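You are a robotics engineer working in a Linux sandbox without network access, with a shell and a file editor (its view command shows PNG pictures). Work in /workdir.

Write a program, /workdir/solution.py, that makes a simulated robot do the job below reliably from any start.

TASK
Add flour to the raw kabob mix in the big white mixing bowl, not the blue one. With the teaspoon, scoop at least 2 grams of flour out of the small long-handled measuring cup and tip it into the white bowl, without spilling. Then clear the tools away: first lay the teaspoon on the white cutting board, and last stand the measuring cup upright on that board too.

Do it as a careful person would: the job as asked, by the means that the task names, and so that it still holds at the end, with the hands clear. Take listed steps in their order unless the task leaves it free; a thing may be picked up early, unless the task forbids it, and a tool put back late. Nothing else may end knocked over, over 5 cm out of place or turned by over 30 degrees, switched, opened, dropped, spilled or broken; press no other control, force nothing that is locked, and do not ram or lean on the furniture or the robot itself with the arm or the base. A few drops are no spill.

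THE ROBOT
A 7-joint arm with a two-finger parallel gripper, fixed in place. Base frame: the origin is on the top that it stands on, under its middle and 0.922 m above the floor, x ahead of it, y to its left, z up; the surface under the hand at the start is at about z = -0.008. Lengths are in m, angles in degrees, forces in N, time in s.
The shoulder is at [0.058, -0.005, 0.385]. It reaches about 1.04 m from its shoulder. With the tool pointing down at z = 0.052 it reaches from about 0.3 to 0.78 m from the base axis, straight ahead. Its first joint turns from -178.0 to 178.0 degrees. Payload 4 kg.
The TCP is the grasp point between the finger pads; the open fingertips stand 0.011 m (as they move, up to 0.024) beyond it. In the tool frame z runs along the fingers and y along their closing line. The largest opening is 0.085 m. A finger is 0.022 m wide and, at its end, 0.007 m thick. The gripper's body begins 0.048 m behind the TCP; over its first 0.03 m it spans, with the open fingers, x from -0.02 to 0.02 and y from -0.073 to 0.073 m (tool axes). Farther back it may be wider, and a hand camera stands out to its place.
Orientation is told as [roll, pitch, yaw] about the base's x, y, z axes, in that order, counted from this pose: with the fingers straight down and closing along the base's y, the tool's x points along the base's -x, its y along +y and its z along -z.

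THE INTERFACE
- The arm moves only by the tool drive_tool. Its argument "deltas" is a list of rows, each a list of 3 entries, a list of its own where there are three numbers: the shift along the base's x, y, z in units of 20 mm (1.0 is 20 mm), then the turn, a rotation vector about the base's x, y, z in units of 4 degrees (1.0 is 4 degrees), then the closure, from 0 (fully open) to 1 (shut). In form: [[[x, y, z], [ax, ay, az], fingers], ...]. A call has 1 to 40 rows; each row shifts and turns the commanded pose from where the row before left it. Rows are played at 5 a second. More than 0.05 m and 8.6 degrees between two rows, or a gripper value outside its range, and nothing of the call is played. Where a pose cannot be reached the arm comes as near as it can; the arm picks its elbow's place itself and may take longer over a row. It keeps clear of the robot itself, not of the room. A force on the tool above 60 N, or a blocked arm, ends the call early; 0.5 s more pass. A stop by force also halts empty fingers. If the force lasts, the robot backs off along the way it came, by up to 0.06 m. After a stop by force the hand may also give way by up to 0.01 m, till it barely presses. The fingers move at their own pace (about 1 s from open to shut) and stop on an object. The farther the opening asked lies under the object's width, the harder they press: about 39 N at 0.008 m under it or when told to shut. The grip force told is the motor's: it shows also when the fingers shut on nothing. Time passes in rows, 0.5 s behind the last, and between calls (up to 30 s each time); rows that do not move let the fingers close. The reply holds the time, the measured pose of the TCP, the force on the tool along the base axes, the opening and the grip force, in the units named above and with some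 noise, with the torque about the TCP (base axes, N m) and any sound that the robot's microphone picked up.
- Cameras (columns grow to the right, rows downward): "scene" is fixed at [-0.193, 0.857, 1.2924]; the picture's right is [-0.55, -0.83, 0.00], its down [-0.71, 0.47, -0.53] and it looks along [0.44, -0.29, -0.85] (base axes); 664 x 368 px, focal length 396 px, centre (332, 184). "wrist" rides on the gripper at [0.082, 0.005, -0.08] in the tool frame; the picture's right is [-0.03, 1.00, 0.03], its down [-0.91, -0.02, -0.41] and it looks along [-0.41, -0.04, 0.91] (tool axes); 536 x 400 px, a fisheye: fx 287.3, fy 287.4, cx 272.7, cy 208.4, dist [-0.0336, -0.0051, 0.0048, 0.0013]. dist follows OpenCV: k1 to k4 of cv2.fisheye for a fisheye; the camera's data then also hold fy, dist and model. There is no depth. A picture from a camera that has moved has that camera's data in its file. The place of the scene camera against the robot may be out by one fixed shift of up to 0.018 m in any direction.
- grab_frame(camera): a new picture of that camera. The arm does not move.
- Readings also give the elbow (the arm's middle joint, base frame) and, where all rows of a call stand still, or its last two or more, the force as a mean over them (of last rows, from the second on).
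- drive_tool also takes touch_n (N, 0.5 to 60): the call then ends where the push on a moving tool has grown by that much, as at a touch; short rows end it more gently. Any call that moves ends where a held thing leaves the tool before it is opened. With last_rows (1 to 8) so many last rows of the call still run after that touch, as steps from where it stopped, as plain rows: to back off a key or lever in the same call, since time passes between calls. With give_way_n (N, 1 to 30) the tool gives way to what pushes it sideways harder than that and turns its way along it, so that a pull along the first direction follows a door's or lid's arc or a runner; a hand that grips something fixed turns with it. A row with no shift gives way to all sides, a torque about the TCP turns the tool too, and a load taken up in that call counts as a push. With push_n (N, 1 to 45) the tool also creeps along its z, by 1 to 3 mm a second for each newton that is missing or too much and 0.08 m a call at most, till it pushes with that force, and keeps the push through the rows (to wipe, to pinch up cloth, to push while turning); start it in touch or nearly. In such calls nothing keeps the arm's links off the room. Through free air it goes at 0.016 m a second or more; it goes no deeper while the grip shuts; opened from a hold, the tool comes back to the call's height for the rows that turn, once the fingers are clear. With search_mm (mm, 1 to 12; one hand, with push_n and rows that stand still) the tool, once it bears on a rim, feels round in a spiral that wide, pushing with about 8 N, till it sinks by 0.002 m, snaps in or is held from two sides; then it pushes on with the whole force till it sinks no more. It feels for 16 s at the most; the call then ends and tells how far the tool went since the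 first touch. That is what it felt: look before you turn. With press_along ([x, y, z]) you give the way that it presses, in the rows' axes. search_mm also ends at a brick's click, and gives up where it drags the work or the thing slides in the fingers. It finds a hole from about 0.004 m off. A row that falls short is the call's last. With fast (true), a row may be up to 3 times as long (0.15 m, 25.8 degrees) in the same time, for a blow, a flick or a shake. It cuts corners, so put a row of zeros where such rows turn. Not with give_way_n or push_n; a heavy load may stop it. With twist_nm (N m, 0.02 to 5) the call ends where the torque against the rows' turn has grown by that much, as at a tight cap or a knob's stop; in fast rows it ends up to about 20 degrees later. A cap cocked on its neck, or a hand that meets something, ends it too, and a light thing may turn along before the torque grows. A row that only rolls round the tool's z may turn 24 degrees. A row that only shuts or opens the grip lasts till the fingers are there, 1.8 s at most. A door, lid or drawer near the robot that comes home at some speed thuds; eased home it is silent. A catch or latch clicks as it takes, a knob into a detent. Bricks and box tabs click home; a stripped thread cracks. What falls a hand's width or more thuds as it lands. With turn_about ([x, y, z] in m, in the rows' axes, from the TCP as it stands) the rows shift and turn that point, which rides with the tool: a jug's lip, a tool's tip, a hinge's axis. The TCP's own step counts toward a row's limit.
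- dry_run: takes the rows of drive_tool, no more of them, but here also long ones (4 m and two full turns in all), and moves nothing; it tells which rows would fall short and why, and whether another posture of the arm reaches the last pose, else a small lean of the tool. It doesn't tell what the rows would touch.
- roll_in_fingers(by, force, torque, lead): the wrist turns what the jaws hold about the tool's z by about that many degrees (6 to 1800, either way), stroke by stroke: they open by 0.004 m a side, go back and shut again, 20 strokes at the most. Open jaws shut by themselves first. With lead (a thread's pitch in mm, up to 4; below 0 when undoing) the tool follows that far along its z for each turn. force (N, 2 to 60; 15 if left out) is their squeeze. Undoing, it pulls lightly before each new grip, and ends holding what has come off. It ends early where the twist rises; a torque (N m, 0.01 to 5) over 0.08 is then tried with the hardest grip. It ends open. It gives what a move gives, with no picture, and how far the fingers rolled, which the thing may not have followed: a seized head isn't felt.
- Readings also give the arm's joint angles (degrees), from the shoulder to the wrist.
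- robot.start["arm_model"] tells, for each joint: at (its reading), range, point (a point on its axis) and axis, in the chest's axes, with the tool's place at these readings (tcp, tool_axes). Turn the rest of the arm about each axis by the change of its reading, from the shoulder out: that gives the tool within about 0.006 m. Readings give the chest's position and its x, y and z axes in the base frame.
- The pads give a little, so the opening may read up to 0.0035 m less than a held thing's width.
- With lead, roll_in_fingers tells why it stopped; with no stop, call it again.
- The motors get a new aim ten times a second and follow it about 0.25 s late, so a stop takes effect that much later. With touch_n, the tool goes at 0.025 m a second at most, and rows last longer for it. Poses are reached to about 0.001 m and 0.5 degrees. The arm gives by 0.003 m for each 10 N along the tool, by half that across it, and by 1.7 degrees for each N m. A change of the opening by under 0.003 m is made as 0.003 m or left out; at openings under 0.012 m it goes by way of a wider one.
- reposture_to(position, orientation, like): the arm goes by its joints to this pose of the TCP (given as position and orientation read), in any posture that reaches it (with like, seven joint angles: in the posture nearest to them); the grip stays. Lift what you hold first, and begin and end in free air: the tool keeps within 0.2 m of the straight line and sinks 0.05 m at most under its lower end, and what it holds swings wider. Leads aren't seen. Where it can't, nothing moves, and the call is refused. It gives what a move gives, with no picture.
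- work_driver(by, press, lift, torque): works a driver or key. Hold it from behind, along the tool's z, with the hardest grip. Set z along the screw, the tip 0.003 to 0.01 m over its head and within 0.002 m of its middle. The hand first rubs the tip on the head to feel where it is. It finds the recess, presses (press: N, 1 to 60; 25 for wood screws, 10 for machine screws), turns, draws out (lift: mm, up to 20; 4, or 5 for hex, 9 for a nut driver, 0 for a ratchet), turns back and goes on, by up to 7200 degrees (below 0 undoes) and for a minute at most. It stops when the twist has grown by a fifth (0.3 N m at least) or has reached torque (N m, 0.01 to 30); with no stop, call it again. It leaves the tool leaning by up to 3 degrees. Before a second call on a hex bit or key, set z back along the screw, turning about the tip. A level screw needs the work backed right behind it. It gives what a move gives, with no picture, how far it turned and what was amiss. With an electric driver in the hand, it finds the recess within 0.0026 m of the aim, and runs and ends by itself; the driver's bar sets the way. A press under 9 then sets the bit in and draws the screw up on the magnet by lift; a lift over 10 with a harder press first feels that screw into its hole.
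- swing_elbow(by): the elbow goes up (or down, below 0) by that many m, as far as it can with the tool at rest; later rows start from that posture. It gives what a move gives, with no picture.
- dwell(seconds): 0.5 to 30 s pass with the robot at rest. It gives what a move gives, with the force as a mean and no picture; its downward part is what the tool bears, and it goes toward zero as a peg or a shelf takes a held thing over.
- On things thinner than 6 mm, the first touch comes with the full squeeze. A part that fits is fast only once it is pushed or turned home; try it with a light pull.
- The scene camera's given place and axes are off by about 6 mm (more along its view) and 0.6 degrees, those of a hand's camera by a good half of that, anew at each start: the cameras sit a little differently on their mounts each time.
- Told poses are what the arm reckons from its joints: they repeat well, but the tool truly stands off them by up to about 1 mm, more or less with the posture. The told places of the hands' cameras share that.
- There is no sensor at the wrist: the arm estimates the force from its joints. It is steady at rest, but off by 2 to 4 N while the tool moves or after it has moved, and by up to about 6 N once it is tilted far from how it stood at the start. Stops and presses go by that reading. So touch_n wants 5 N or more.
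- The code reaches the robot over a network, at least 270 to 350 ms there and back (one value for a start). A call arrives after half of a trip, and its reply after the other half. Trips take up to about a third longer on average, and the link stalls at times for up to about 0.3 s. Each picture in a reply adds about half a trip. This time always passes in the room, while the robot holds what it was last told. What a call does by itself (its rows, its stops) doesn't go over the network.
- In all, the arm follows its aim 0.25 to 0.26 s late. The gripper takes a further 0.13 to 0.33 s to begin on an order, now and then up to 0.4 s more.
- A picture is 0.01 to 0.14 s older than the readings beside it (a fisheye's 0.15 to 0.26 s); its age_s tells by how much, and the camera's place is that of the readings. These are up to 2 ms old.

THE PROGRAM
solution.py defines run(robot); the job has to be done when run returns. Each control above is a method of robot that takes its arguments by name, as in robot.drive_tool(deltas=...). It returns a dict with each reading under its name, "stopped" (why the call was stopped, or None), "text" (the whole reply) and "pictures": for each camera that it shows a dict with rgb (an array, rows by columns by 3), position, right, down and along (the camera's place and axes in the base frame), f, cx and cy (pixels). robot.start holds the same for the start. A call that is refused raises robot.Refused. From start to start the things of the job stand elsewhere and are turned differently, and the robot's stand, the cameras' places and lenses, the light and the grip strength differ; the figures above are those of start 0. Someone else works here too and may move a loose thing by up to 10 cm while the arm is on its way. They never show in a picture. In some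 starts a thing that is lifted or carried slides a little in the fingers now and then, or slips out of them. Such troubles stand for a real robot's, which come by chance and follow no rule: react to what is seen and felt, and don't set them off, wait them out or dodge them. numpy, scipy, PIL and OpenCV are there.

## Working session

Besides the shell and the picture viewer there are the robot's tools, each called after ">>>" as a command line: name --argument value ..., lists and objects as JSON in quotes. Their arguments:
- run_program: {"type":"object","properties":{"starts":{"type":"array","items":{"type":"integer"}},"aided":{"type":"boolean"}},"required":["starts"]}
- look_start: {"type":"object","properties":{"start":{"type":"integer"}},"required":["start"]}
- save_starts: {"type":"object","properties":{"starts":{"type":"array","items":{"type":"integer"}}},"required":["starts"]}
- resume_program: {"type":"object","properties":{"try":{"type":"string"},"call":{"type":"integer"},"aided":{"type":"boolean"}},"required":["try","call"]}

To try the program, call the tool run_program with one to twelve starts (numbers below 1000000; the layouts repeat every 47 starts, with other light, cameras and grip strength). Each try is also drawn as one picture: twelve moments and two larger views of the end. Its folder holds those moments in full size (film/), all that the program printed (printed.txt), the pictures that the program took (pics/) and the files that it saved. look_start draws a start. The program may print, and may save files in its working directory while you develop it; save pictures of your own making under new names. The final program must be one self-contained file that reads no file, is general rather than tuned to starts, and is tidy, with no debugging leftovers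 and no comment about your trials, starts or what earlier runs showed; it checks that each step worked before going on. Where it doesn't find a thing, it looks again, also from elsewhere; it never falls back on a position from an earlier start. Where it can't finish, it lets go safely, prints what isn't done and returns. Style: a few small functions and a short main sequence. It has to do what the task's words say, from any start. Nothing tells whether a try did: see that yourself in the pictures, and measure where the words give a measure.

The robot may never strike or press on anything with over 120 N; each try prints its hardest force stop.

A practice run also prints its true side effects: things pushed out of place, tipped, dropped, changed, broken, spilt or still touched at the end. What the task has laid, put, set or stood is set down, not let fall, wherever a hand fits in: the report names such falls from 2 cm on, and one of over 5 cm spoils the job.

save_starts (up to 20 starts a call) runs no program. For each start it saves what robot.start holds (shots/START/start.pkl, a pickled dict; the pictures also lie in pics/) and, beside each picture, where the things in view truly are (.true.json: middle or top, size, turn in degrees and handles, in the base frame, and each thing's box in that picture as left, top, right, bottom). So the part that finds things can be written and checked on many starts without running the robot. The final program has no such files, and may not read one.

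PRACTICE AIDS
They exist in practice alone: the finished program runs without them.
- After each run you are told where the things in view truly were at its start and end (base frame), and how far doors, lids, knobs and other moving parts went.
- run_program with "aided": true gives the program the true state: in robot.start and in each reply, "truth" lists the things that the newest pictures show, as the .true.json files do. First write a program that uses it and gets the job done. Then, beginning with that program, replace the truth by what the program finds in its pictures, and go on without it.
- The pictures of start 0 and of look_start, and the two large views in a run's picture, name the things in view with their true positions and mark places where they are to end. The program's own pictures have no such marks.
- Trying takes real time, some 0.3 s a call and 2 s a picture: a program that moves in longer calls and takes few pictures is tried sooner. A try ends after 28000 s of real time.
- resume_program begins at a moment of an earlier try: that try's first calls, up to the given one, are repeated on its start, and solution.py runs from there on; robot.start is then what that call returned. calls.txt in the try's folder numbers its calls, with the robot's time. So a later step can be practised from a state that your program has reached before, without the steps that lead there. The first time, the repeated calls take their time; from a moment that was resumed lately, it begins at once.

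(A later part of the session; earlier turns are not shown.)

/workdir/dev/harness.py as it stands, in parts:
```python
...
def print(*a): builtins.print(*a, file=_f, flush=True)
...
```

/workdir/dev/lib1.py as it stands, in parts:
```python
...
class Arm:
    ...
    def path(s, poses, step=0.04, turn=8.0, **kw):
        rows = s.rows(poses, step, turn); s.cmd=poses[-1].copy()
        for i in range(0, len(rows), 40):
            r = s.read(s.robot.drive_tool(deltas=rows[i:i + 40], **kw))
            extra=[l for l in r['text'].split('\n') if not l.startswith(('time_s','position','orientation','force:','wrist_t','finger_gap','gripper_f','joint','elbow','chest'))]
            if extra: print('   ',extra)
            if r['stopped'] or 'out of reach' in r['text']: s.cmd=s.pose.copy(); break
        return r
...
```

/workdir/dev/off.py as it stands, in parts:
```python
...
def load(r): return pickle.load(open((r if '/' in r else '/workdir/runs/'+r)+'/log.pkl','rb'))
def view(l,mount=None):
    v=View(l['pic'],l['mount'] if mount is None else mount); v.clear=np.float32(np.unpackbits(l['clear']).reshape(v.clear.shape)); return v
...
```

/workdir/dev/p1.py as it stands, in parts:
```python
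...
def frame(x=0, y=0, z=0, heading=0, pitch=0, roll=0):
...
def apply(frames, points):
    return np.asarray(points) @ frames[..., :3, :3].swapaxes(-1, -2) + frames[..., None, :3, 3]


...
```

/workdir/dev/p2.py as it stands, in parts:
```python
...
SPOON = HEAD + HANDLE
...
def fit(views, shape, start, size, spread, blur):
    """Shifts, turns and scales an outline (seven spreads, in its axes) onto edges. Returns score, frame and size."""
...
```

```bash
cd /workdir/dev; cat mkres.py; cat x_res.py | cut -c1-200; cat sh2.py; python3 sh2.py 048_start268 '[13,14,15,20,21,23,24,25,26,28,30,46]'; grep -n -e " 2[0-9][0-9]\.[0-9] s" ../runs/048_start268/calls.txt | tr '\n' ';'
```

```text
"""mkres.py RUN INDEX [python lines]: writes x_res.py, which restores the job's state of that logged picture."""
from off import *
l=load(sys.argv[1])[int(sys.argv[2])]
A=lambda x:'None' if x is None else 'np.array(%r)'%np.array(x).tolist()
s='''
def _survey(j):
    j.mount, j.arm.counter, j.hold = %s, %s, %s
'''%(A(l['mount']),A(l['counter']),A(l['hold']))
for k,n in (('spoon','teaspoon'),('cup','measuring cup'),('bowl','white bowl')):
    s+='    j.%s.at, j.%s.size, j.%s.lost = %s, %r, False\n'%(k,k,k,A(l['est'][n][0]),float(l['est'][n][1]))
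    if l['held']==n: s+='    j.held, j.taken_from, j.arm.opening = j.%s, None, 0\n'%k
for t in sys.argv[3:]: s+='    '+t+'\n'
s+='Job.survey = _survey\n'
s+='_init = _Robot.__init__\ndef _init2(s, r):\n    _init(s, r); s.start = {**r.drive_tool(deltas=[[[0,0,0],[0,0,0],%d]]), "pictures": r.grab_frame(camera="wrist")["pictures"], "arm_model": %r}\n_Robot.__init__ = _init2\n'%(bool(l['held']),Fake(int(sys.argv[1].split('start')[1])%47).start['arm_model'])
open('x_res.py','w').write(s)

def _survey(j):
    j.mount, j.arm.counter, j.hold = np.array([[0.9999753274378627, -0.001720131609896605, 0.006810702077185998, 0.002439585787776132], [0.0016969286502204995, 0.9999927422098107, 0.003411152423943187
    j.spoon.at, j.spoon.size, j.spoon.lost = np.array([[0.4720852351313031, 0.8447738083272558, 0.2519776647548087, 0.5764487217520531], [-0.7215759238633789, 0.5344954586483633, -0.4400486232054211, 
    j.cup.at, j.cup.size, j.cup.lost = np.array([[0.5151431034417413, -0.8571041844352478, 0.0, 0.5971320915069156], [0.8571041844352478, 0.5151431034417413, 0.0, 0.5485380919504439], [0.0, 0.0, 1.0, 
    j.bowl.at, j.bowl.size, j.bowl.lost = np.array([[0.7771459614569706, 0.6293203910498378, 0.0, 0.7633589398012997], [-0.6293203910498378, 0.7771459614569706, 0.0, 0.33726619497575444], [0.0, 0.0, 1
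Job.survey = _survey
_init = _Robot.__init__
def _init2(s, r):
    _init(s, r); s.start = {**r.drive_tool(deltas=[[[0,0,0],[0,0,0],0]]), "pictures": r.grab_frame(camera="wrist")["pictures"], "arm_model": {'at': [-17.18, 21.17, -42.9, 97.33, 15.47, 67.6, 150.25], 
_Robot.__init__ = _init2
from off import *
L=load(sys.argv[1]); ids=eval(sys.argv[2]); nc=int(sys.argv[3]) if len(sys.argv)>3 else 3
ims=[]
for i in ids:
    l=L[i]; v=view(l); im=None
    for n,S in (('teaspoon',SPOON),('measuring cup',CUP)):
        at,s=l['est'][n]
        if at is not None: im=draw(v,apply(at,np.concatenate(S)*s),im=im)
    ims.append(label(l['pic']['rgb'].copy() if im is None else im,'%d %s'%(i,l['tag'])))
while len(ims)%nc: ims.append(ims[0]*0)
cv2.imwrite('/workdir/dev/m.png',np.vstack([np.hstack(ims[i:i+nc]) for i in range(0,len(ims),nc)])[...,::-1])
81:81 201.3 s reposture_to;82:82 204.5 s reposture_to;83:83 207.4 s reposture_to;84:84 210.4 s reposture_to;85:85 212.3 s drive_tool;86:86 212.6 s grab_frame;87:87 213.1 s grab_frame;88:88 215.9 s drive_tool;89:89 220.1 s drive_tool;90:90 221.3 s drive_tool;91:91 222.9 s drive_tool;92:92 224.3 s drive_tool;93:93 226.4 s drive_tool;94:94 228.1 s drive_tool;95:95 235.1 s reposture_to;96:96 235.4 s grab_frame;97:97 240.7 s reposture_to;98:98 241.7 s drive_tool;99:99 242.0 s grab_frame;100:100 247.2 s reposture_to;101:101 247.5 s grab_frame;102:102 254.6 s reposture_to;103:103 256.0 s drive_tool;104:104 256.3 s grab_frame;105:105 258.7 s drive_tool;106:106 260.6 s drive_tool;107:107 263.1 s drive_tool;108:108 264.3 s drive_tool;109:109 264.6 s grab_frame;110:110 266.9 s drive_tool;111:111 269.8 s drive_tool;112:112 270.9 s drive_tool;113:113 273.9 s drive_tool;114:114 275.0 s drive_tool;115:115 276.6 s drive_tool;116:116 277.6 s drive_tool;117:117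 279.8 s drive_tool;118:118 287.4 s reposture_to;119:119 287.7 s grab_frame;120:120 292.8 s reposture_to;121:121 293.8 s drive_tool;122:122 294.0 s grab_frame;123:123 299.2 s reposture_to;124:124 299.5 s grab_frame;
```

View /workdir/dev/m.png

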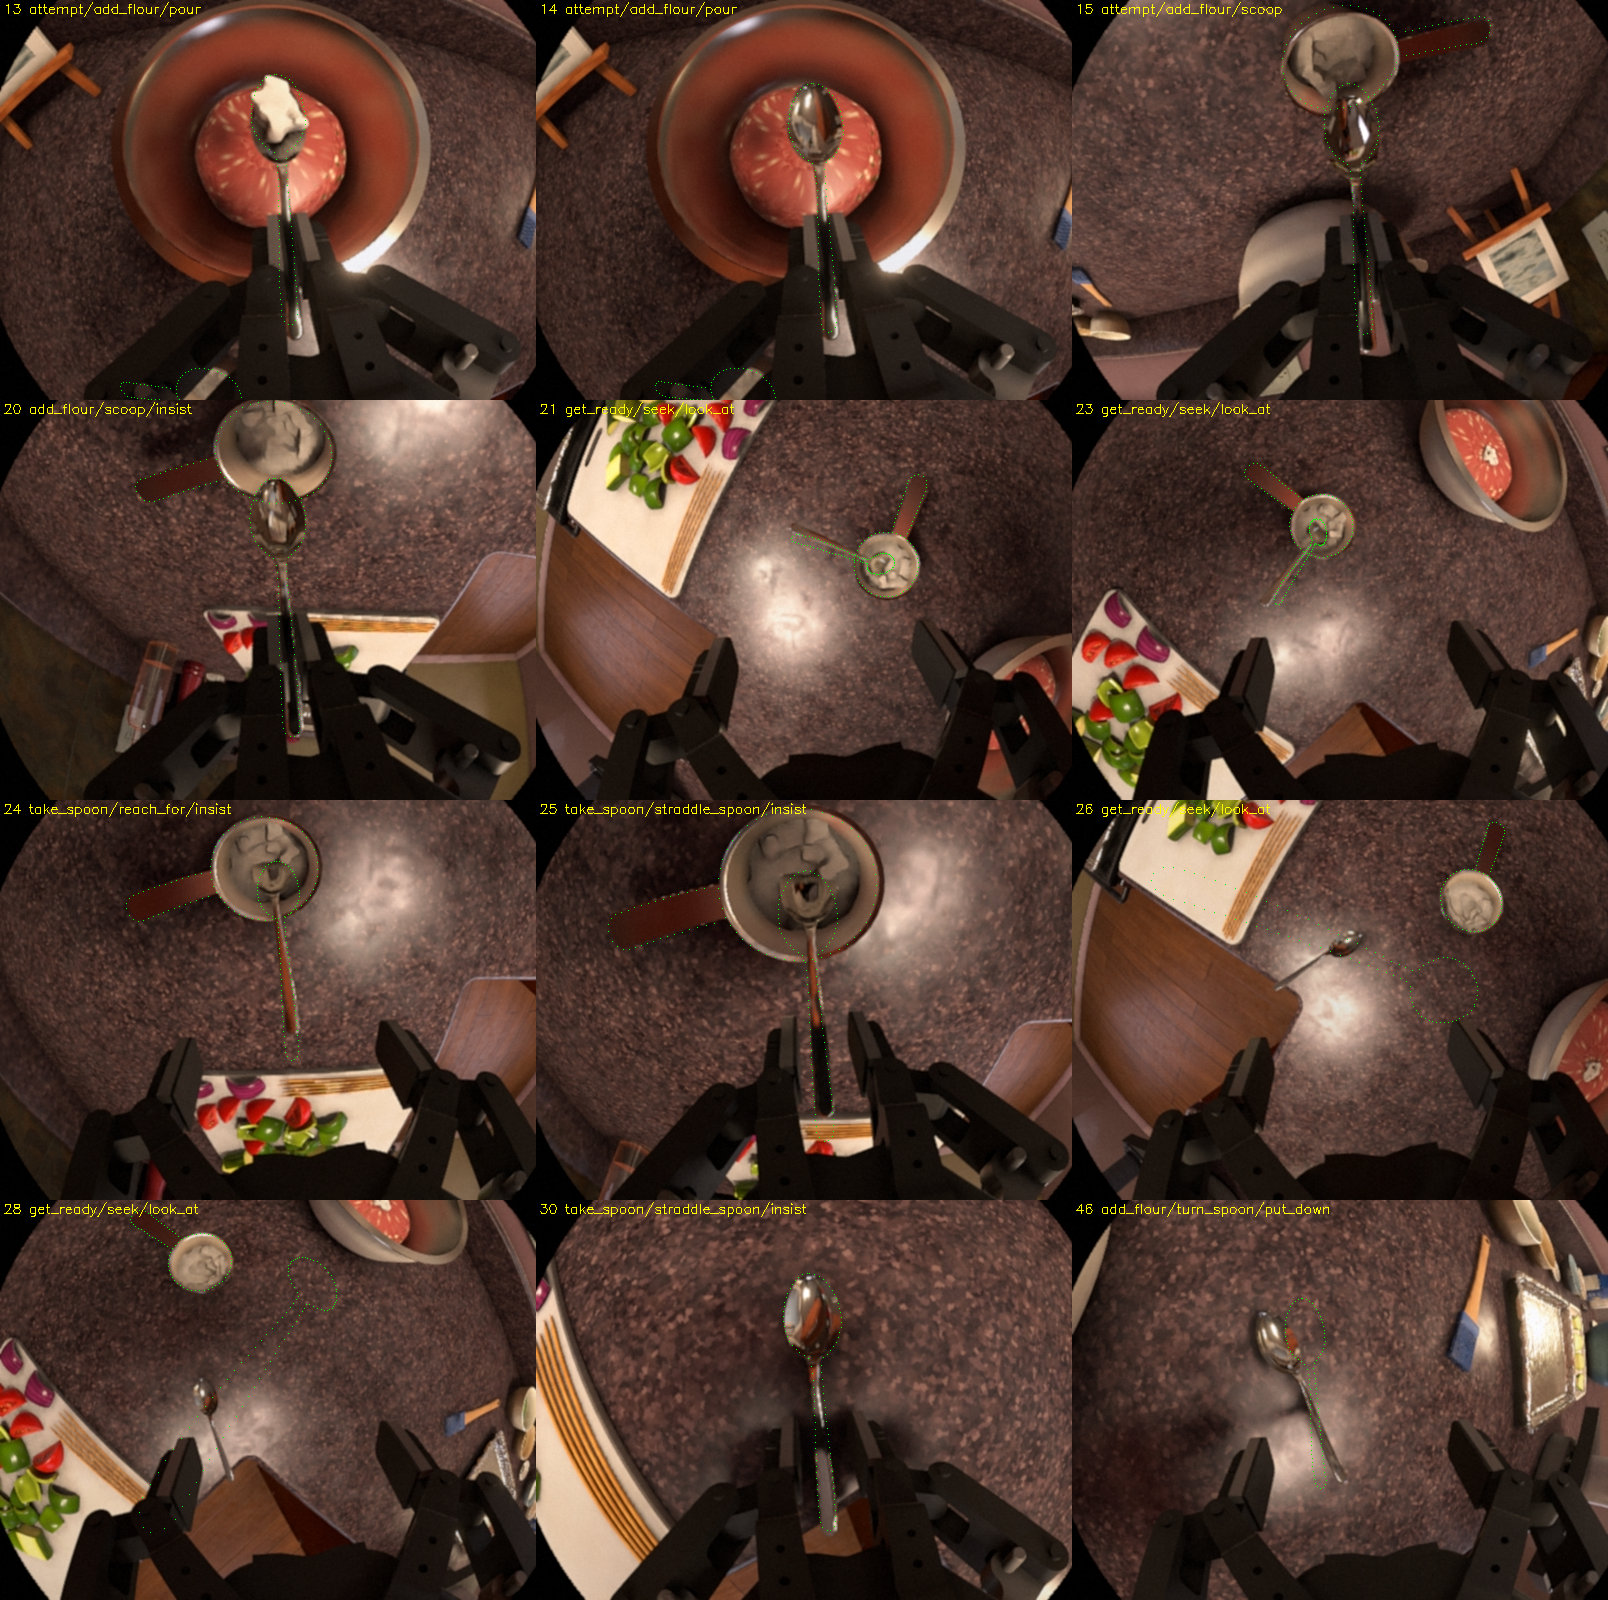

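```bash
cd /workdir/dev; sed -n 96,150p ../runs/048_start268/dbg.txt | cut -c1-130; python3 sh2.py 048_start268 '[41,42,44,45,47,48,49,52,54]'
```

```text
    lower 1.3
#41 take_spoon/straddle_spoon/insist 402.6 [ 75  60  17 102  33   0 -72] 0.0235 0.0
    check teaspoon True [0.29] (array([ 0.304, -0.16 ]), 0.997) 13
    best scoop room 2 [[37.0, 78.0, 72.0], [-35.0, 53.0, 91.0]]
    REFUSED reposture_to it found no way there; nothing moved
#42 attempt/add_flour/scoop 422.5 [57 80  1 23 36 77 72] 0.0073 58.6
    hold [0.33] [-0.7 -0.3 -1.6] [-0.4  9.1  0.6] None None
#43 add_flour/scoop/insist 422.5 [57 80  1 23 36 77 72] 0.0073 58.6
    check measuring cup True [0.43] (array([0.436, 0.014]), 0.997) 0
    best way_to_pour room 28 [[-31.0, 59.0, 82.0], [61.0, 70.0, 37.0]]
#44 attempt/add_flour/pour 445.1 [  1  60 -24  64  -3  42  57] 0.0032 55.0
    hold [0.28] [-3.3 -1.7 -1.9] [-1.5 10.3  1.8] None None
    check white bowl True [0.36] (array([ 0.689, -0.055]), 1.001) 0
#45 attempt/add_flour/pour 457.0 [  1  60 -25  64  -2  42  56] 0.0032 54.6
    weigh 0.0
    best turn_spoon room 16 [[26.0, 78.0, -91.0], [64.0, 36.0, -145.0]]
    lower 2.0
#46 add_flour/turn_spoon/put_down 478.7 [ 62  76  46  61 -17  76 -64] 0.0853 0.2
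    check teaspoon False [0.1] (array([ 0.57, -0.27]), 0.997) 0
#47 put_down/seek/look_at 488.8 [  8  37  -1  97 -30  50  75] 0.0853 0.1
#48 put_down/seek/look_at 494.3 [ 24  21  -2 136   2  -4   0] 0.0853 0.1
#49 put_down/seek/look_at 499.3 [ 45  36   2  99  31  48 -74] 0.0853 0.0
    spot teaspoon True [0.3  0.14 0.13] (array([ 0.568, -0.266]), 0.996) 0
    best take_spoon room 19 [[65.0, 23.0, -122.0], [81.0, 21.0, -139.0]]
#50 take_spoon/reach_for/insist 506.7 [  50   51   14  108   44   15 -104] 0.0853 0.0
    check teaspoon True [0.4] (array([ 0.566, -0.266]), 1.002) 12
    lower -0.0
#51 take_spoon/level_spoon/insist 517.4 [  51   51   15  108   43   13 -102] 0.05 0.1
    check teaspoon True [0.35] (array([ 0.566, -0.264]), 1.01) 0
    lower 1.3
#52 take_spoon/straddle_spoon/insist 525.2 [  55   59   20  107   42    6 -105] 0.024 0.1
    check teaspoon True [0.27] (array([ 0.566, -0.264]), 1.003) -1
    best scoop room 4 [[39.0, 65.0, 75.0], [-32.0, 67.0, 94.0]]
    REFUSED reposture_to it found no way there; nothing moved
#53 attempt/add_flour/scoop 546.6 [56 74  1 37 37 64 76] 0.0067 58.8
    hold [0.37] [ 5.  -0.1 -0.1] [0.1 6.9 0.2] None None
#54 add_flour/scoop/insist 546.6 [56 74  1 37 37 64 76] 0.0067 58.8
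    check measuring cup True [0.5] (array([0.436, 0.014]), 0.997) 0
    best way_to_pour room 28 [[-32.0, 68.0, 89.0], [61.0, 67.0, 36.0]]
#55 attempt/add_flour/pour 569.5 [ -1  60 -26  67  -5  39  60] 0.0059 58.0
    hold [0.48] [16.8  0.4  1.3] [-0.2  4.6  0. ] None None
    check white bowl True [0.37] (array([ 0.69 , -0.056]), 1.001) 0
#56 attempt/add_flour/pour 581.3 [ -1  60 -26  67  -3  39  59] 0.0059 58.0
    weigh 0.86
    best lay_spoon room 32 [[-29.0, 57.0, 77.0], [-31.0, 54.0, 79.0]]
#57 attempt/lay_spoon/put_down 594.3 [ 70  78 -32  39   8  53  63] 0.0059 57.7
    unchanged 0.99 12016
    lower 10.3
#58 attempt/lay_spoon/put_down 610.3 [ 70  77 -32  38   8  55  63] 0.0853 0.0
    check teaspoon True [0.56] (array([-0.108, -0.128]), 1.009) 16
#59 get_ready/see_board/look_at 619.7 [83 61 -3 36  2 70  0] 0.0853 0.1
#60 get_ready/see_board/look_at 622.4 [ 74  48   0  64   4  56 -19] 0.0853 0.1
    best plan_cup room 5 [[4.0, 56.0, -17.0], [-9.0, 42.0, 35.0]]
#61 move_cup/reach_for/insist 630.9 [ 47  76   2  32   2  60 -16] 0.0853 0.0
    check measuring cup True [0.5] (array([0.436, 0.01 ]), 0.997) 0
```

View /workdir/dev/m.png

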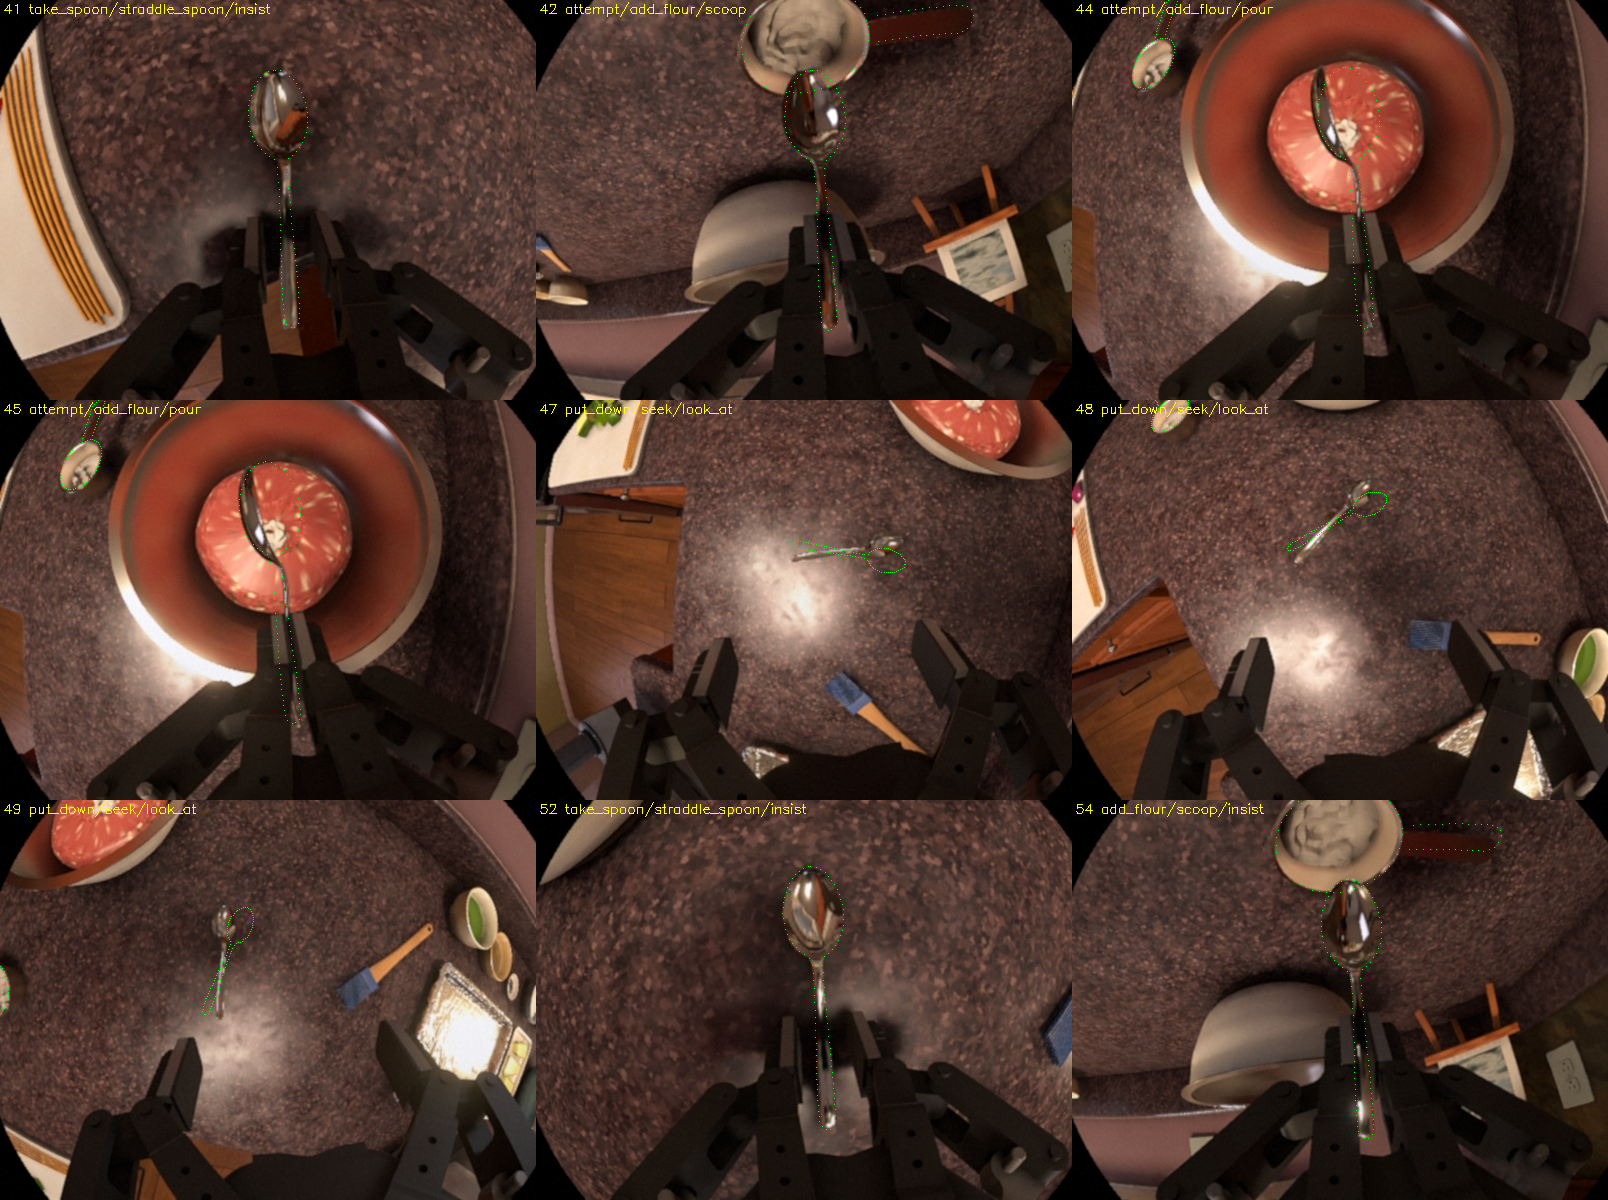

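```bash
cd /workdir; printf 'def run(robot):\n    robot.dwell(seconds=1)\n' > solution.py; for d in runs/03[0-6]* runs/048*; do awk '/straddle_spoon\/insist/{s=1;next} s&&/check teaspoon True/{r=$NF; s=0; have=1; next} /^#/{s=0} have&&/lower/{have=0} have&&/best scoop/{printf "%s ", r; have=0}' $d/dbg.txt; done | tr ' ' '\n' | sort -n | uniq -c | awk '{printf "%s:%s ", $2,$1}'
```

```text
-16:1 -6:1 -5:3 -4:2 -3:7 -2:4 -1:10 0:9 1:2 2:5 3:3 6:1 13:1 
```

>>> resume_program --try "048_start268" --call 124

```text
start 268: the program ran to its end; ended at 300 s after 1 calls; force stops 0; side effects: teaspoon tipped; teaspoon was dropped, not set down; picture: runs/049_start268/film.png
truly, at the start (base frame, m): teaspoon middle [0.467, 0.517, 0.003], turned 48.0 degrees; measuring cup of flour middle [0.615, 0.577, 0.018], turned 59.0 degrees; mixing bowl middle [0.761, 0.344, 0.053], turned -167.0 degrees; cutting board middle [0.244, 0.801, 0.001], turned -39.0 degrees; bamboo skewer middle [0.354, 0.629, 0.009], turned 50.0 degrees; bamboo skewer middle [0.342, 0.636, 0.009], turned 51.0 degrees; bamboo skewer middle [0.351, 0.636, 0.009], turned 51.0 degrees; bamboo skewer middle [0.338, 0.642, 0.009], turned 52.0 degrees; bamboo skewer middle [0.335, 0.649, 0.009], turned 53.0 degrees
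truly, at the end (base frame, m): teaspoon middle [0.384, 0.519, 0.004], turned -19.0 degrees; measuring cup of flour middle [0.615, 0.576, 0.018], turned 60.0 degrees; mixing bowl middle [0.761, 0.344, 0.053], turned -167.0 degrees; cutting board middle [0.244, 0.801, 0.001], turned -39.0 degrees; bamboo skewer middle [0.354, 0.629, 0.009], turned 50.0 degrees; bamboo skewer middle [0.351, 0.636, 0.009], turned 51.0 degrees; bamboo skewer middle [0.342, 0.636, 0.009], turned 51.0 degrees; bamboo skewer middle [0.338, 0.642, 0.009], turned 52.0 degrees; bamboo skewer middle [0.335, 0.649, 0.009], turned 53.0 degrees; piece of red onion middle [0.436, 0.742, 0.015], turned 62.0 degrees; tomato wedge middle [0.349, 0.727, 0.02], turned 121.0 degrees; piece of green pepper middle [0.293, 0.714, 0.018], turned -100.0 degrees; piece of green pepper middle [0.328, 0.738, 0.019], turned -102.0 degrees; tomato wedge middle [0.391, 0.769, 0.02], turned -71.0 degrees; piece of red onion middle [0.476, 0.796, 0.015], turned 42.0 degrees; tomato wedge middle [0.42, 0.799, 0.02], turned -64.0 degrees
```

```bash
cd /workdir; cat > solution.py <<'E'
def run(robot):
    r = robot.grab_frame(camera='wrist')
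    print([t for t in r.get('truth') or [] if t['name']=='teaspoon'])
E
grep -e " 40[0-9]\.[0-9] s" -e " 52[0-9]\.[0-9] s" runs/048_start268/calls.txt | tr '\n' ';'
```

```text
167 401.6 s drive_tool;168 402.6 s drive_tool;169 402.8 s grab_frame;170 405.1 s drive_tool;171 407.4 s drive_tool;172 409.7 s drive_tool;211 521.1 s drive_tool;212 524.2 s drive_tool;213 525.2 s drive_tool;214 525.5 s grab_frame;215 527.5 s drive_tool;216 529.9 s drive_tool;
```

>>> resume_program --try "048_start268" --call 124 --aided true

```text
start 268: the program ran to its end; ended at 299 s after 1 calls; force stops 0; side effects: teaspoon tipped; teaspoon was dropped, not set down; picture: runs/050_start268/film.png
truly, at the start (base frame, m): teaspoon middle [0.467, 0.517, 0.003], turned 48.0 degrees; measuring cup of flour middle [0.615, 0.577, 0.018], turned 59.0 degrees; mixing bowl middle [0.761, 0.344, 0.053], turned -167.0 degrees; cutting board middle [0.244, 0.801, 0.001], turned -39.0 degrees; bamboo skewer middle [0.354, 0.629, 0.009], turned 50.0 degrees; bamboo skewer middle [0.342, 0.636, 0.009], turned 51.0 degrees; bamboo skewer middle [0.351, 0.636, 0.009], turned 51.0 degrees; bamboo skewer middle [0.338, 0.642, 0.009], turned 52.0 degrees; bamboo skewer middle [0.335, 0.649, 0.009], turned 53.0 degrees
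truly, at the end (base frame, m): teaspoon middle [0.384, 0.519, 0.004], turned -19.0 degrees; measuring cup of flour middle [0.615, 0.576, 0.018], turned 60.0 degrees; mixing bowl middle [0.761, 0.344, 0.053], turned -167.0 degrees; cutting board middle [0.244, 0.801, 0.001], turned -39.0 degrees; bamboo skewer middle [0.354, 0.629, 0.009], turned 50.0 degrees; bamboo skewer middle [0.351, 0.636, 0.009], turned 51.0 degrees; bamboo skewer middle [0.342, 0.636, 0.009], turned 51.0 degrees; bamboo skewer middle [0.338, 0.642, 0.009], turned 52.0 degrees; bamboo skewer middle [0.335, 0.649, 0.009], turned 53.0 degrees; piece of red onion middle [0.436, 0.742, 0.015], turned 62.0 degrees; tomato wedge middle [0.349, 0.727, 0.02], turned 121.0 degrees; piece of green pepper middle [0.293, 0.714, 0.018], turned -100.0 degrees; piece of green pepper middle [0.328, 0.738, 0.019], turned -102.0 degrees; tomato wedge middle [0.391, 0.769, 0.02], turned -71.0 degrees; piece of red onion middle [0.476, 0.796, 0.015], turned 42.0 degrees; tomato wedge middle [0.42, 0.799, 0.02], turned -64.0 degrees
[{'name': 'teaspoon', 'centre': [0.384, 0.519, 0.004], 'size': [0.14, 0.029, 0.014], 'yaw': -19.0, 'tilt': 176, 'foot_top_z': [-0.008, 0.015], 'handles': [[0.366, 0.526, 0.005]]}]
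```

```bash
cd /workdir/dev; cat off.py; cat > fl.py <<'E'
from off import *
import glob, os
FD=[apply(frame(z=0.015,pitch=3,roll=180),p) for p in SPOON]
for d in sorted(sum([glob.glob('/workdir/runs/'+p) for p in sys.argv[1:]],[])):
    L=load(os.path.basename(d)); i=0
    while i<len(L):
        n=6 if L[i]['tag'].endswith('scan/look_at') else 3 if L[i]['tag'].endswith('seek/look_at') else 0
        if not n or i+n>=len(L): i+=1; continue
        nxt=L[i+n]; at,s=nxt['est']['teaspoon']
        if 'scan' not in nxt['tag'] and at is not None and abs(at[2,0])<.05 and (n==3 or 'seek' in L[i]['tag'] or '047' in d):
            vs=[view(l) for l in L[i:i+n]]
            for v in vs: v.camera=v.told@nxt['mount']
            sp=np.array([0.002,0.002,0,2,0,0,0.012])
            r=[fit(vs,S,at,1.0,sp,0.75) for S in (SPOON,FD)]
            print(os.path.basename(d),i,n,'up %.2f down %.2f'%(r[0][0],r[1][0]),'DOWN' if r[1][0]>r[0][0] else '', (1000*(inv(r[0][1])@r[1][1])[:2,3]).round(1),flush=True)
        i+=n
E
python3 fl.py '047*' '048*' > fl1.txt & python3 fl.py '036*' '031*' '032*' > fl2.txt; wait; cat fl1.txt fl2.txt
```

```text
exec(open('/workdir/dev/p1.py').read()+open('/workdir/dev/p2.py').read()+open('/workdir/dev/p3.py').read()+open('/workdir/dev/p4.py').read())
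import pickle,glob,sys,time
np.set_printoptions(precision=3,suppress=True,linewidth=200)
from mont import montage
def load(r): return pickle.load(open((r if '/' in r else '/workdir/runs/'+r)+'/log.pkl','rb'))
def view(l,mount=None):
    v=View(l['pic'],l['mount'] if mount is None else mount); v.clear=np.float32(np.unpackbits(l['clear']).reshape(v.clear.shape)); return v
def true(l,n):
    t=l['truth'][{'spoon':'teaspoon','cup':'measuring cup of flour','bowl':'mixing bowl'}[n]]; s=t['size'][0]/(.252 if n=='bowl' else .14)
    return frame(*t['centre'][:2],t['foot_top_z'][0],t['yaw'])@frame(-.0345*s*(n=='cup')),s
def draw(v,pts,k=1,im=None,col=(0,255,0)):
    im=cv2.resize(v.picture['rgb'],None,fx=k,fy=k,interpolation=cv2.INTER_CUBIC) if im is None else im
    for p in v.project(pts): cv2.circle(im,tuple(int(round((c+.5)*k-.5)) for c in p),1 if k>1 else 0,col,-1)
    return im
def label(im,t): return cv2.putText(np.ascontiguousarray(np.uint8(im)),str(t),(3,13),0,0.45,(255,255,0))
import json
class Fake:
    class Refused(Exception): pass
    def __init__(s,n): s.start=pickle.load(open(f'/workdir/shots/{n}/start.pkl','rb'))
def layout(n):
    """A job with the true places of a saved start."""
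    T=[]
    for f in glob.glob(f'/workdir/shots/{n}/pics/*.true.json'):
        J=json.load(open(f)); T+=J if isinstance(J,list) else J['things']
    l=dict(truth={t['name']:t for t in T}); j=Job(Fake(n)); j.arm.counter=board_of(l)
    for th,k in ((j.spoon,'spoon'),(j.cup,'cup'),(j.bowl,'bowl')): th.at,th.size=true(l,k)
    return j
def board_of(l):
    t=l['truth']['cutting board']; B=frame(*t['centre'][:2],t['foot_top_z'][0],t['yaw'])
    return B@frame(heading=180) if inv(B)[1,3]>0 else B

class _A:
    def __init__(s,l): s.hand,s.gap=l['hand'],l['gap']
def view2(l): return View(l['pic'],l['mount'],Arm.outline(_A(l)))
047_start263 0 6 up 0.34 down 0.19  [0.5 1.4]
047_start264 0 6 up 0.30 down 0.16  [-1.9  1.9]
047_start264 20 3 up 0.30 down 0.28  [ 3.6 -0.1]
047_start265 0 6 up 0.35 down 0.18  [-0.4  0.8]
047_start266 0 6 up 0.37 down 0.25  [1.2 1.5]
047_start267 0 6 up 0.39 down 0.25  [-1.3  0.2]
047_start267 8 3 up 0.32 down 0.32 DOWN [1.9 0.3]
047_start267 24 3 up 0.37 down 0.30  [ 2.  -0.2]
047_start46 0 6 up 0.32 down 0.12  [-1.5  3.4]
047_start46 10 3 up 0.32 down 0.40 DOWN [2.6 0.2]
048_start268 26 3 up 0.31 down 0.30  [-0.1  0.5]
048_start268 34 6 up 0.26 down 0.22  [-0.9 -0.9]
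048_start268 47 3 up 0.30 down 0.30  [2.3 0.1]
048_start270 9 3 up 0.37 down 0.35  [ 2.  -0.6]
048_start274 10 3 up 0.24 down 0.25 DOWN [2.9 0.6]
048_start275 14 3 up 0.32 down 0.29  [ 0.3 -0.1]
048_start276 10 3 up 0.29 down 0.22  [ 1.1 -0.2]
031_start192 9 3 up 0.27 down 0.25  [ 0.1 -0.2]
031_start192 20 3 up 0.34 down 0.31  [ 1.5 -0. ]
031_start197 10 3 up 0.25 down 0.23  [ 3.5 -0.4]
031_start197 15 3 up 0.30 down 0.24  [1.9 0.1]
031_start197 30 3 up 0.50 down 0.43  [2.  0.1]
031_start210 13 3 up 0.23 down 0.15  [ 1.8 -1.1]
031_start213 10 3 up 0.34 down 0.24  [ 2.  -0.5]
032_start192 10 3 up 0.32 down 0.22  [-0.4 -0.3]
032_start192 30 3 up 0.07 down 0.03  [-1.1 -2.6]
032_start241 10 3 up 0.34 down 0.30  [ 1.2 -0.2]
032_start241 21 3 up 0.26 down 0.23  [ 2.1 -0.5]
032_start242 6 6 up 0.24 down 0.19  [1.6 1.9]
032_start245 9 3 up 0.22 down 0.19  [2.9 0.5]
032_start247 10 3 up 0.39 down 0.34  [ 1.2 -0.1]
036_start253 22 3 up 0.32 down 0.30  [1.  0.5]
036_start256 10 3 up 0.41 down 0.34  [ 2.3 -0.4]
036_start257 16 3 up 0.24 down 0.22  [2.2 0.8]
036_start259 10 3 up 0.29 down 0.24  [ 0.1 -0.9]
036_start260 10 3 up 0.26 down 0.23  [ 0.8 -0.5]
036_start261 11 3 up 0.40 down 0.33  [ 1.1 -0.3]
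036_start261 33 3 up 0.46 down 0.40  [ 1.7 -0.1]
```

```bash
cd /workdir/dev; mkdir -p old/v1; cp p?.py old/v1/; sed -n 17,40p ../runs/047_start46/dbg.txt | cut -c1-130; grep grab ../runs/047_start46/calls.txt | sed -n 11,16p | tr '\n' ';'; ls ../shots | tr '\n' ' '; cat tidy1.py | head -12
```

```text
    check teaspoon True [0.3] ([0.0, 2.1, 0.4], 0.4, 0.015) 4
    lower 0.6
#8 take_spoon/straddle_spoon/insist 85.6 [41 63 -5 81 -9 22 39] 0.0238
    check teaspoon True [0.22] ([0.9, 2.1, 0.4], 0.2, 0.015) 2
#9 take_spoon 90.8 [41 57 -4 82 -9 28 37] 0.0065
GRIP before 5 est (np.float64(0.51), np.float64(2.3)) after 7 force 93.1 0.0065 back True head 0.2 3.67
    best turn_spoon room 17 [[-11.0, 81.0, 142.0], [71.0, 29.0, -124.0]]
    STOPPED drive_tool stopped in row 18: the held thing left the tool; the commanded pose is now the measured one [28.5, 67.2, -2
Trouble stopped in row 18: the held thing left the tool; the commanded pose is now the measured one
#10 seek/look_at 106.1 [ 32  46  -2  76 -26  58  63] 0.0853
#11 seek/look_at 112.8 [ 46  31  -2 135   0 -22   1] 0.0853
#12 seek/look_at 118.5 [ 62  46   1  76  26  57 -62] 0.0853
    spot teaspoon True [0.32 0.2  0.16] ([-3.7, 1.2, -0.6], -0.9, 0.015) 2
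    best take_spoon room 8 [[-13.0, 95.0, 149.0], [-13.0, 92.0, 149.0]]
#13 take_spoon/reach_for/insist 135.6 [ 41  81  -4  24  -9  95 148] 0.0853
    check teaspoon True [0.48] ([-0.8, 0.4, -0.6], -1.0, -0.025) -2
    lower 0.8
#14 take_spoon/straddle_spoon/insist 144.8 [ 41  86  -4  23  -8  91 149] 0.0238
    check teaspoon True [0.38] ([-0.7, 0.4, -0.6], -0.6, -0.039) 4
#15 take_spoon 150.4 [ 41  80  -5  26  -8  94 148] 0.0068
GRIP before 176 est (np.float64(-0.06), np.float64(4.3)) after 176 force 94.0 0.0068 back False head 0.53 -0.64
    lower -0.7
#16 put_down 169.4 [ 41  80  -6  27  -7  94 148] 0.0853
    check teaspoon True [0.53 0.44] ([0.2, 0.3, -0.6], -0.7, -0.032) 0
33 91.1 s grab_frame;40 106.6 s grab_frame;43 113.2 s grab_frame;45 118.9 s grab_frame;48 136.0 s grab_frame;53 145.2 s grab_frame;0 1 10 11 12 13 14 15 16 17 18 19 2 20 21 22 23 24 25 26 27 28 29 3 30 31 32 33 34 35 4 5 6 7 8 9 def sub(f, pairs):
    s=open(f).read()
    for a,b in pairs:
        assert s.count(a)==1,(f,a)
        s=s.replace(a,b)
    open(f,'w').write(s)
sub('p1.py',[('''"""Spoons flour from the measuring cup into the white bowl, then puts the teaspoon and the cup on the cutting board.

Frames are 4 x 4 arrays, or whole arrays of them where many ways are weighed at once. Lengths are in m, angles in degrees.
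''','''"""Spoons flour from the measuring cup into the white bowl, then puts the teaspoon and the cup on the cutting board.

Lengths are in m and angles in degrees. Frames are 4 x 4 arrays, or arrays of them where many ways are weighed at once.
```

>>> save_starts --starts '[36,37,38,39,40,41,42,43,44,45,46]'

```text
shots/36: start.pkl, pics/000_scene.true.json, pics/000_wrist.true.json
shots/37: start.pkl, pics/000_scene.true.json, pics/000_wrist.true.json
shots/38: start.pkl, pics/000_scene.true.json, pics/000_wrist.true.json
shots/39: start.pkl, pics/000_scene.true.json, pics/000_wrist.true.json
shots/40: start.pkl, pics/000_scene.true.json, pics/000_wrist.true.json
shots/41: start.pkl, pics/000_scene.true.json, pics/000_wrist.true.json
shots/42: start.pkl, pics/000_scene.true.json, pics/000_wrist.true.json
shots/43: start.pkl, pics/000_scene.true.json, pics/000_wrist.true.json
shots/44: start.pkl, pics/000_scene.true.json, pics/000_wrist.true.json
shots/45: start.pkl, pics/000_scene.true.json, pics/000_wrist.true.json
shots/46: start.pkl, pics/000_scene.true.json, pics/000_wrist.true.json
```

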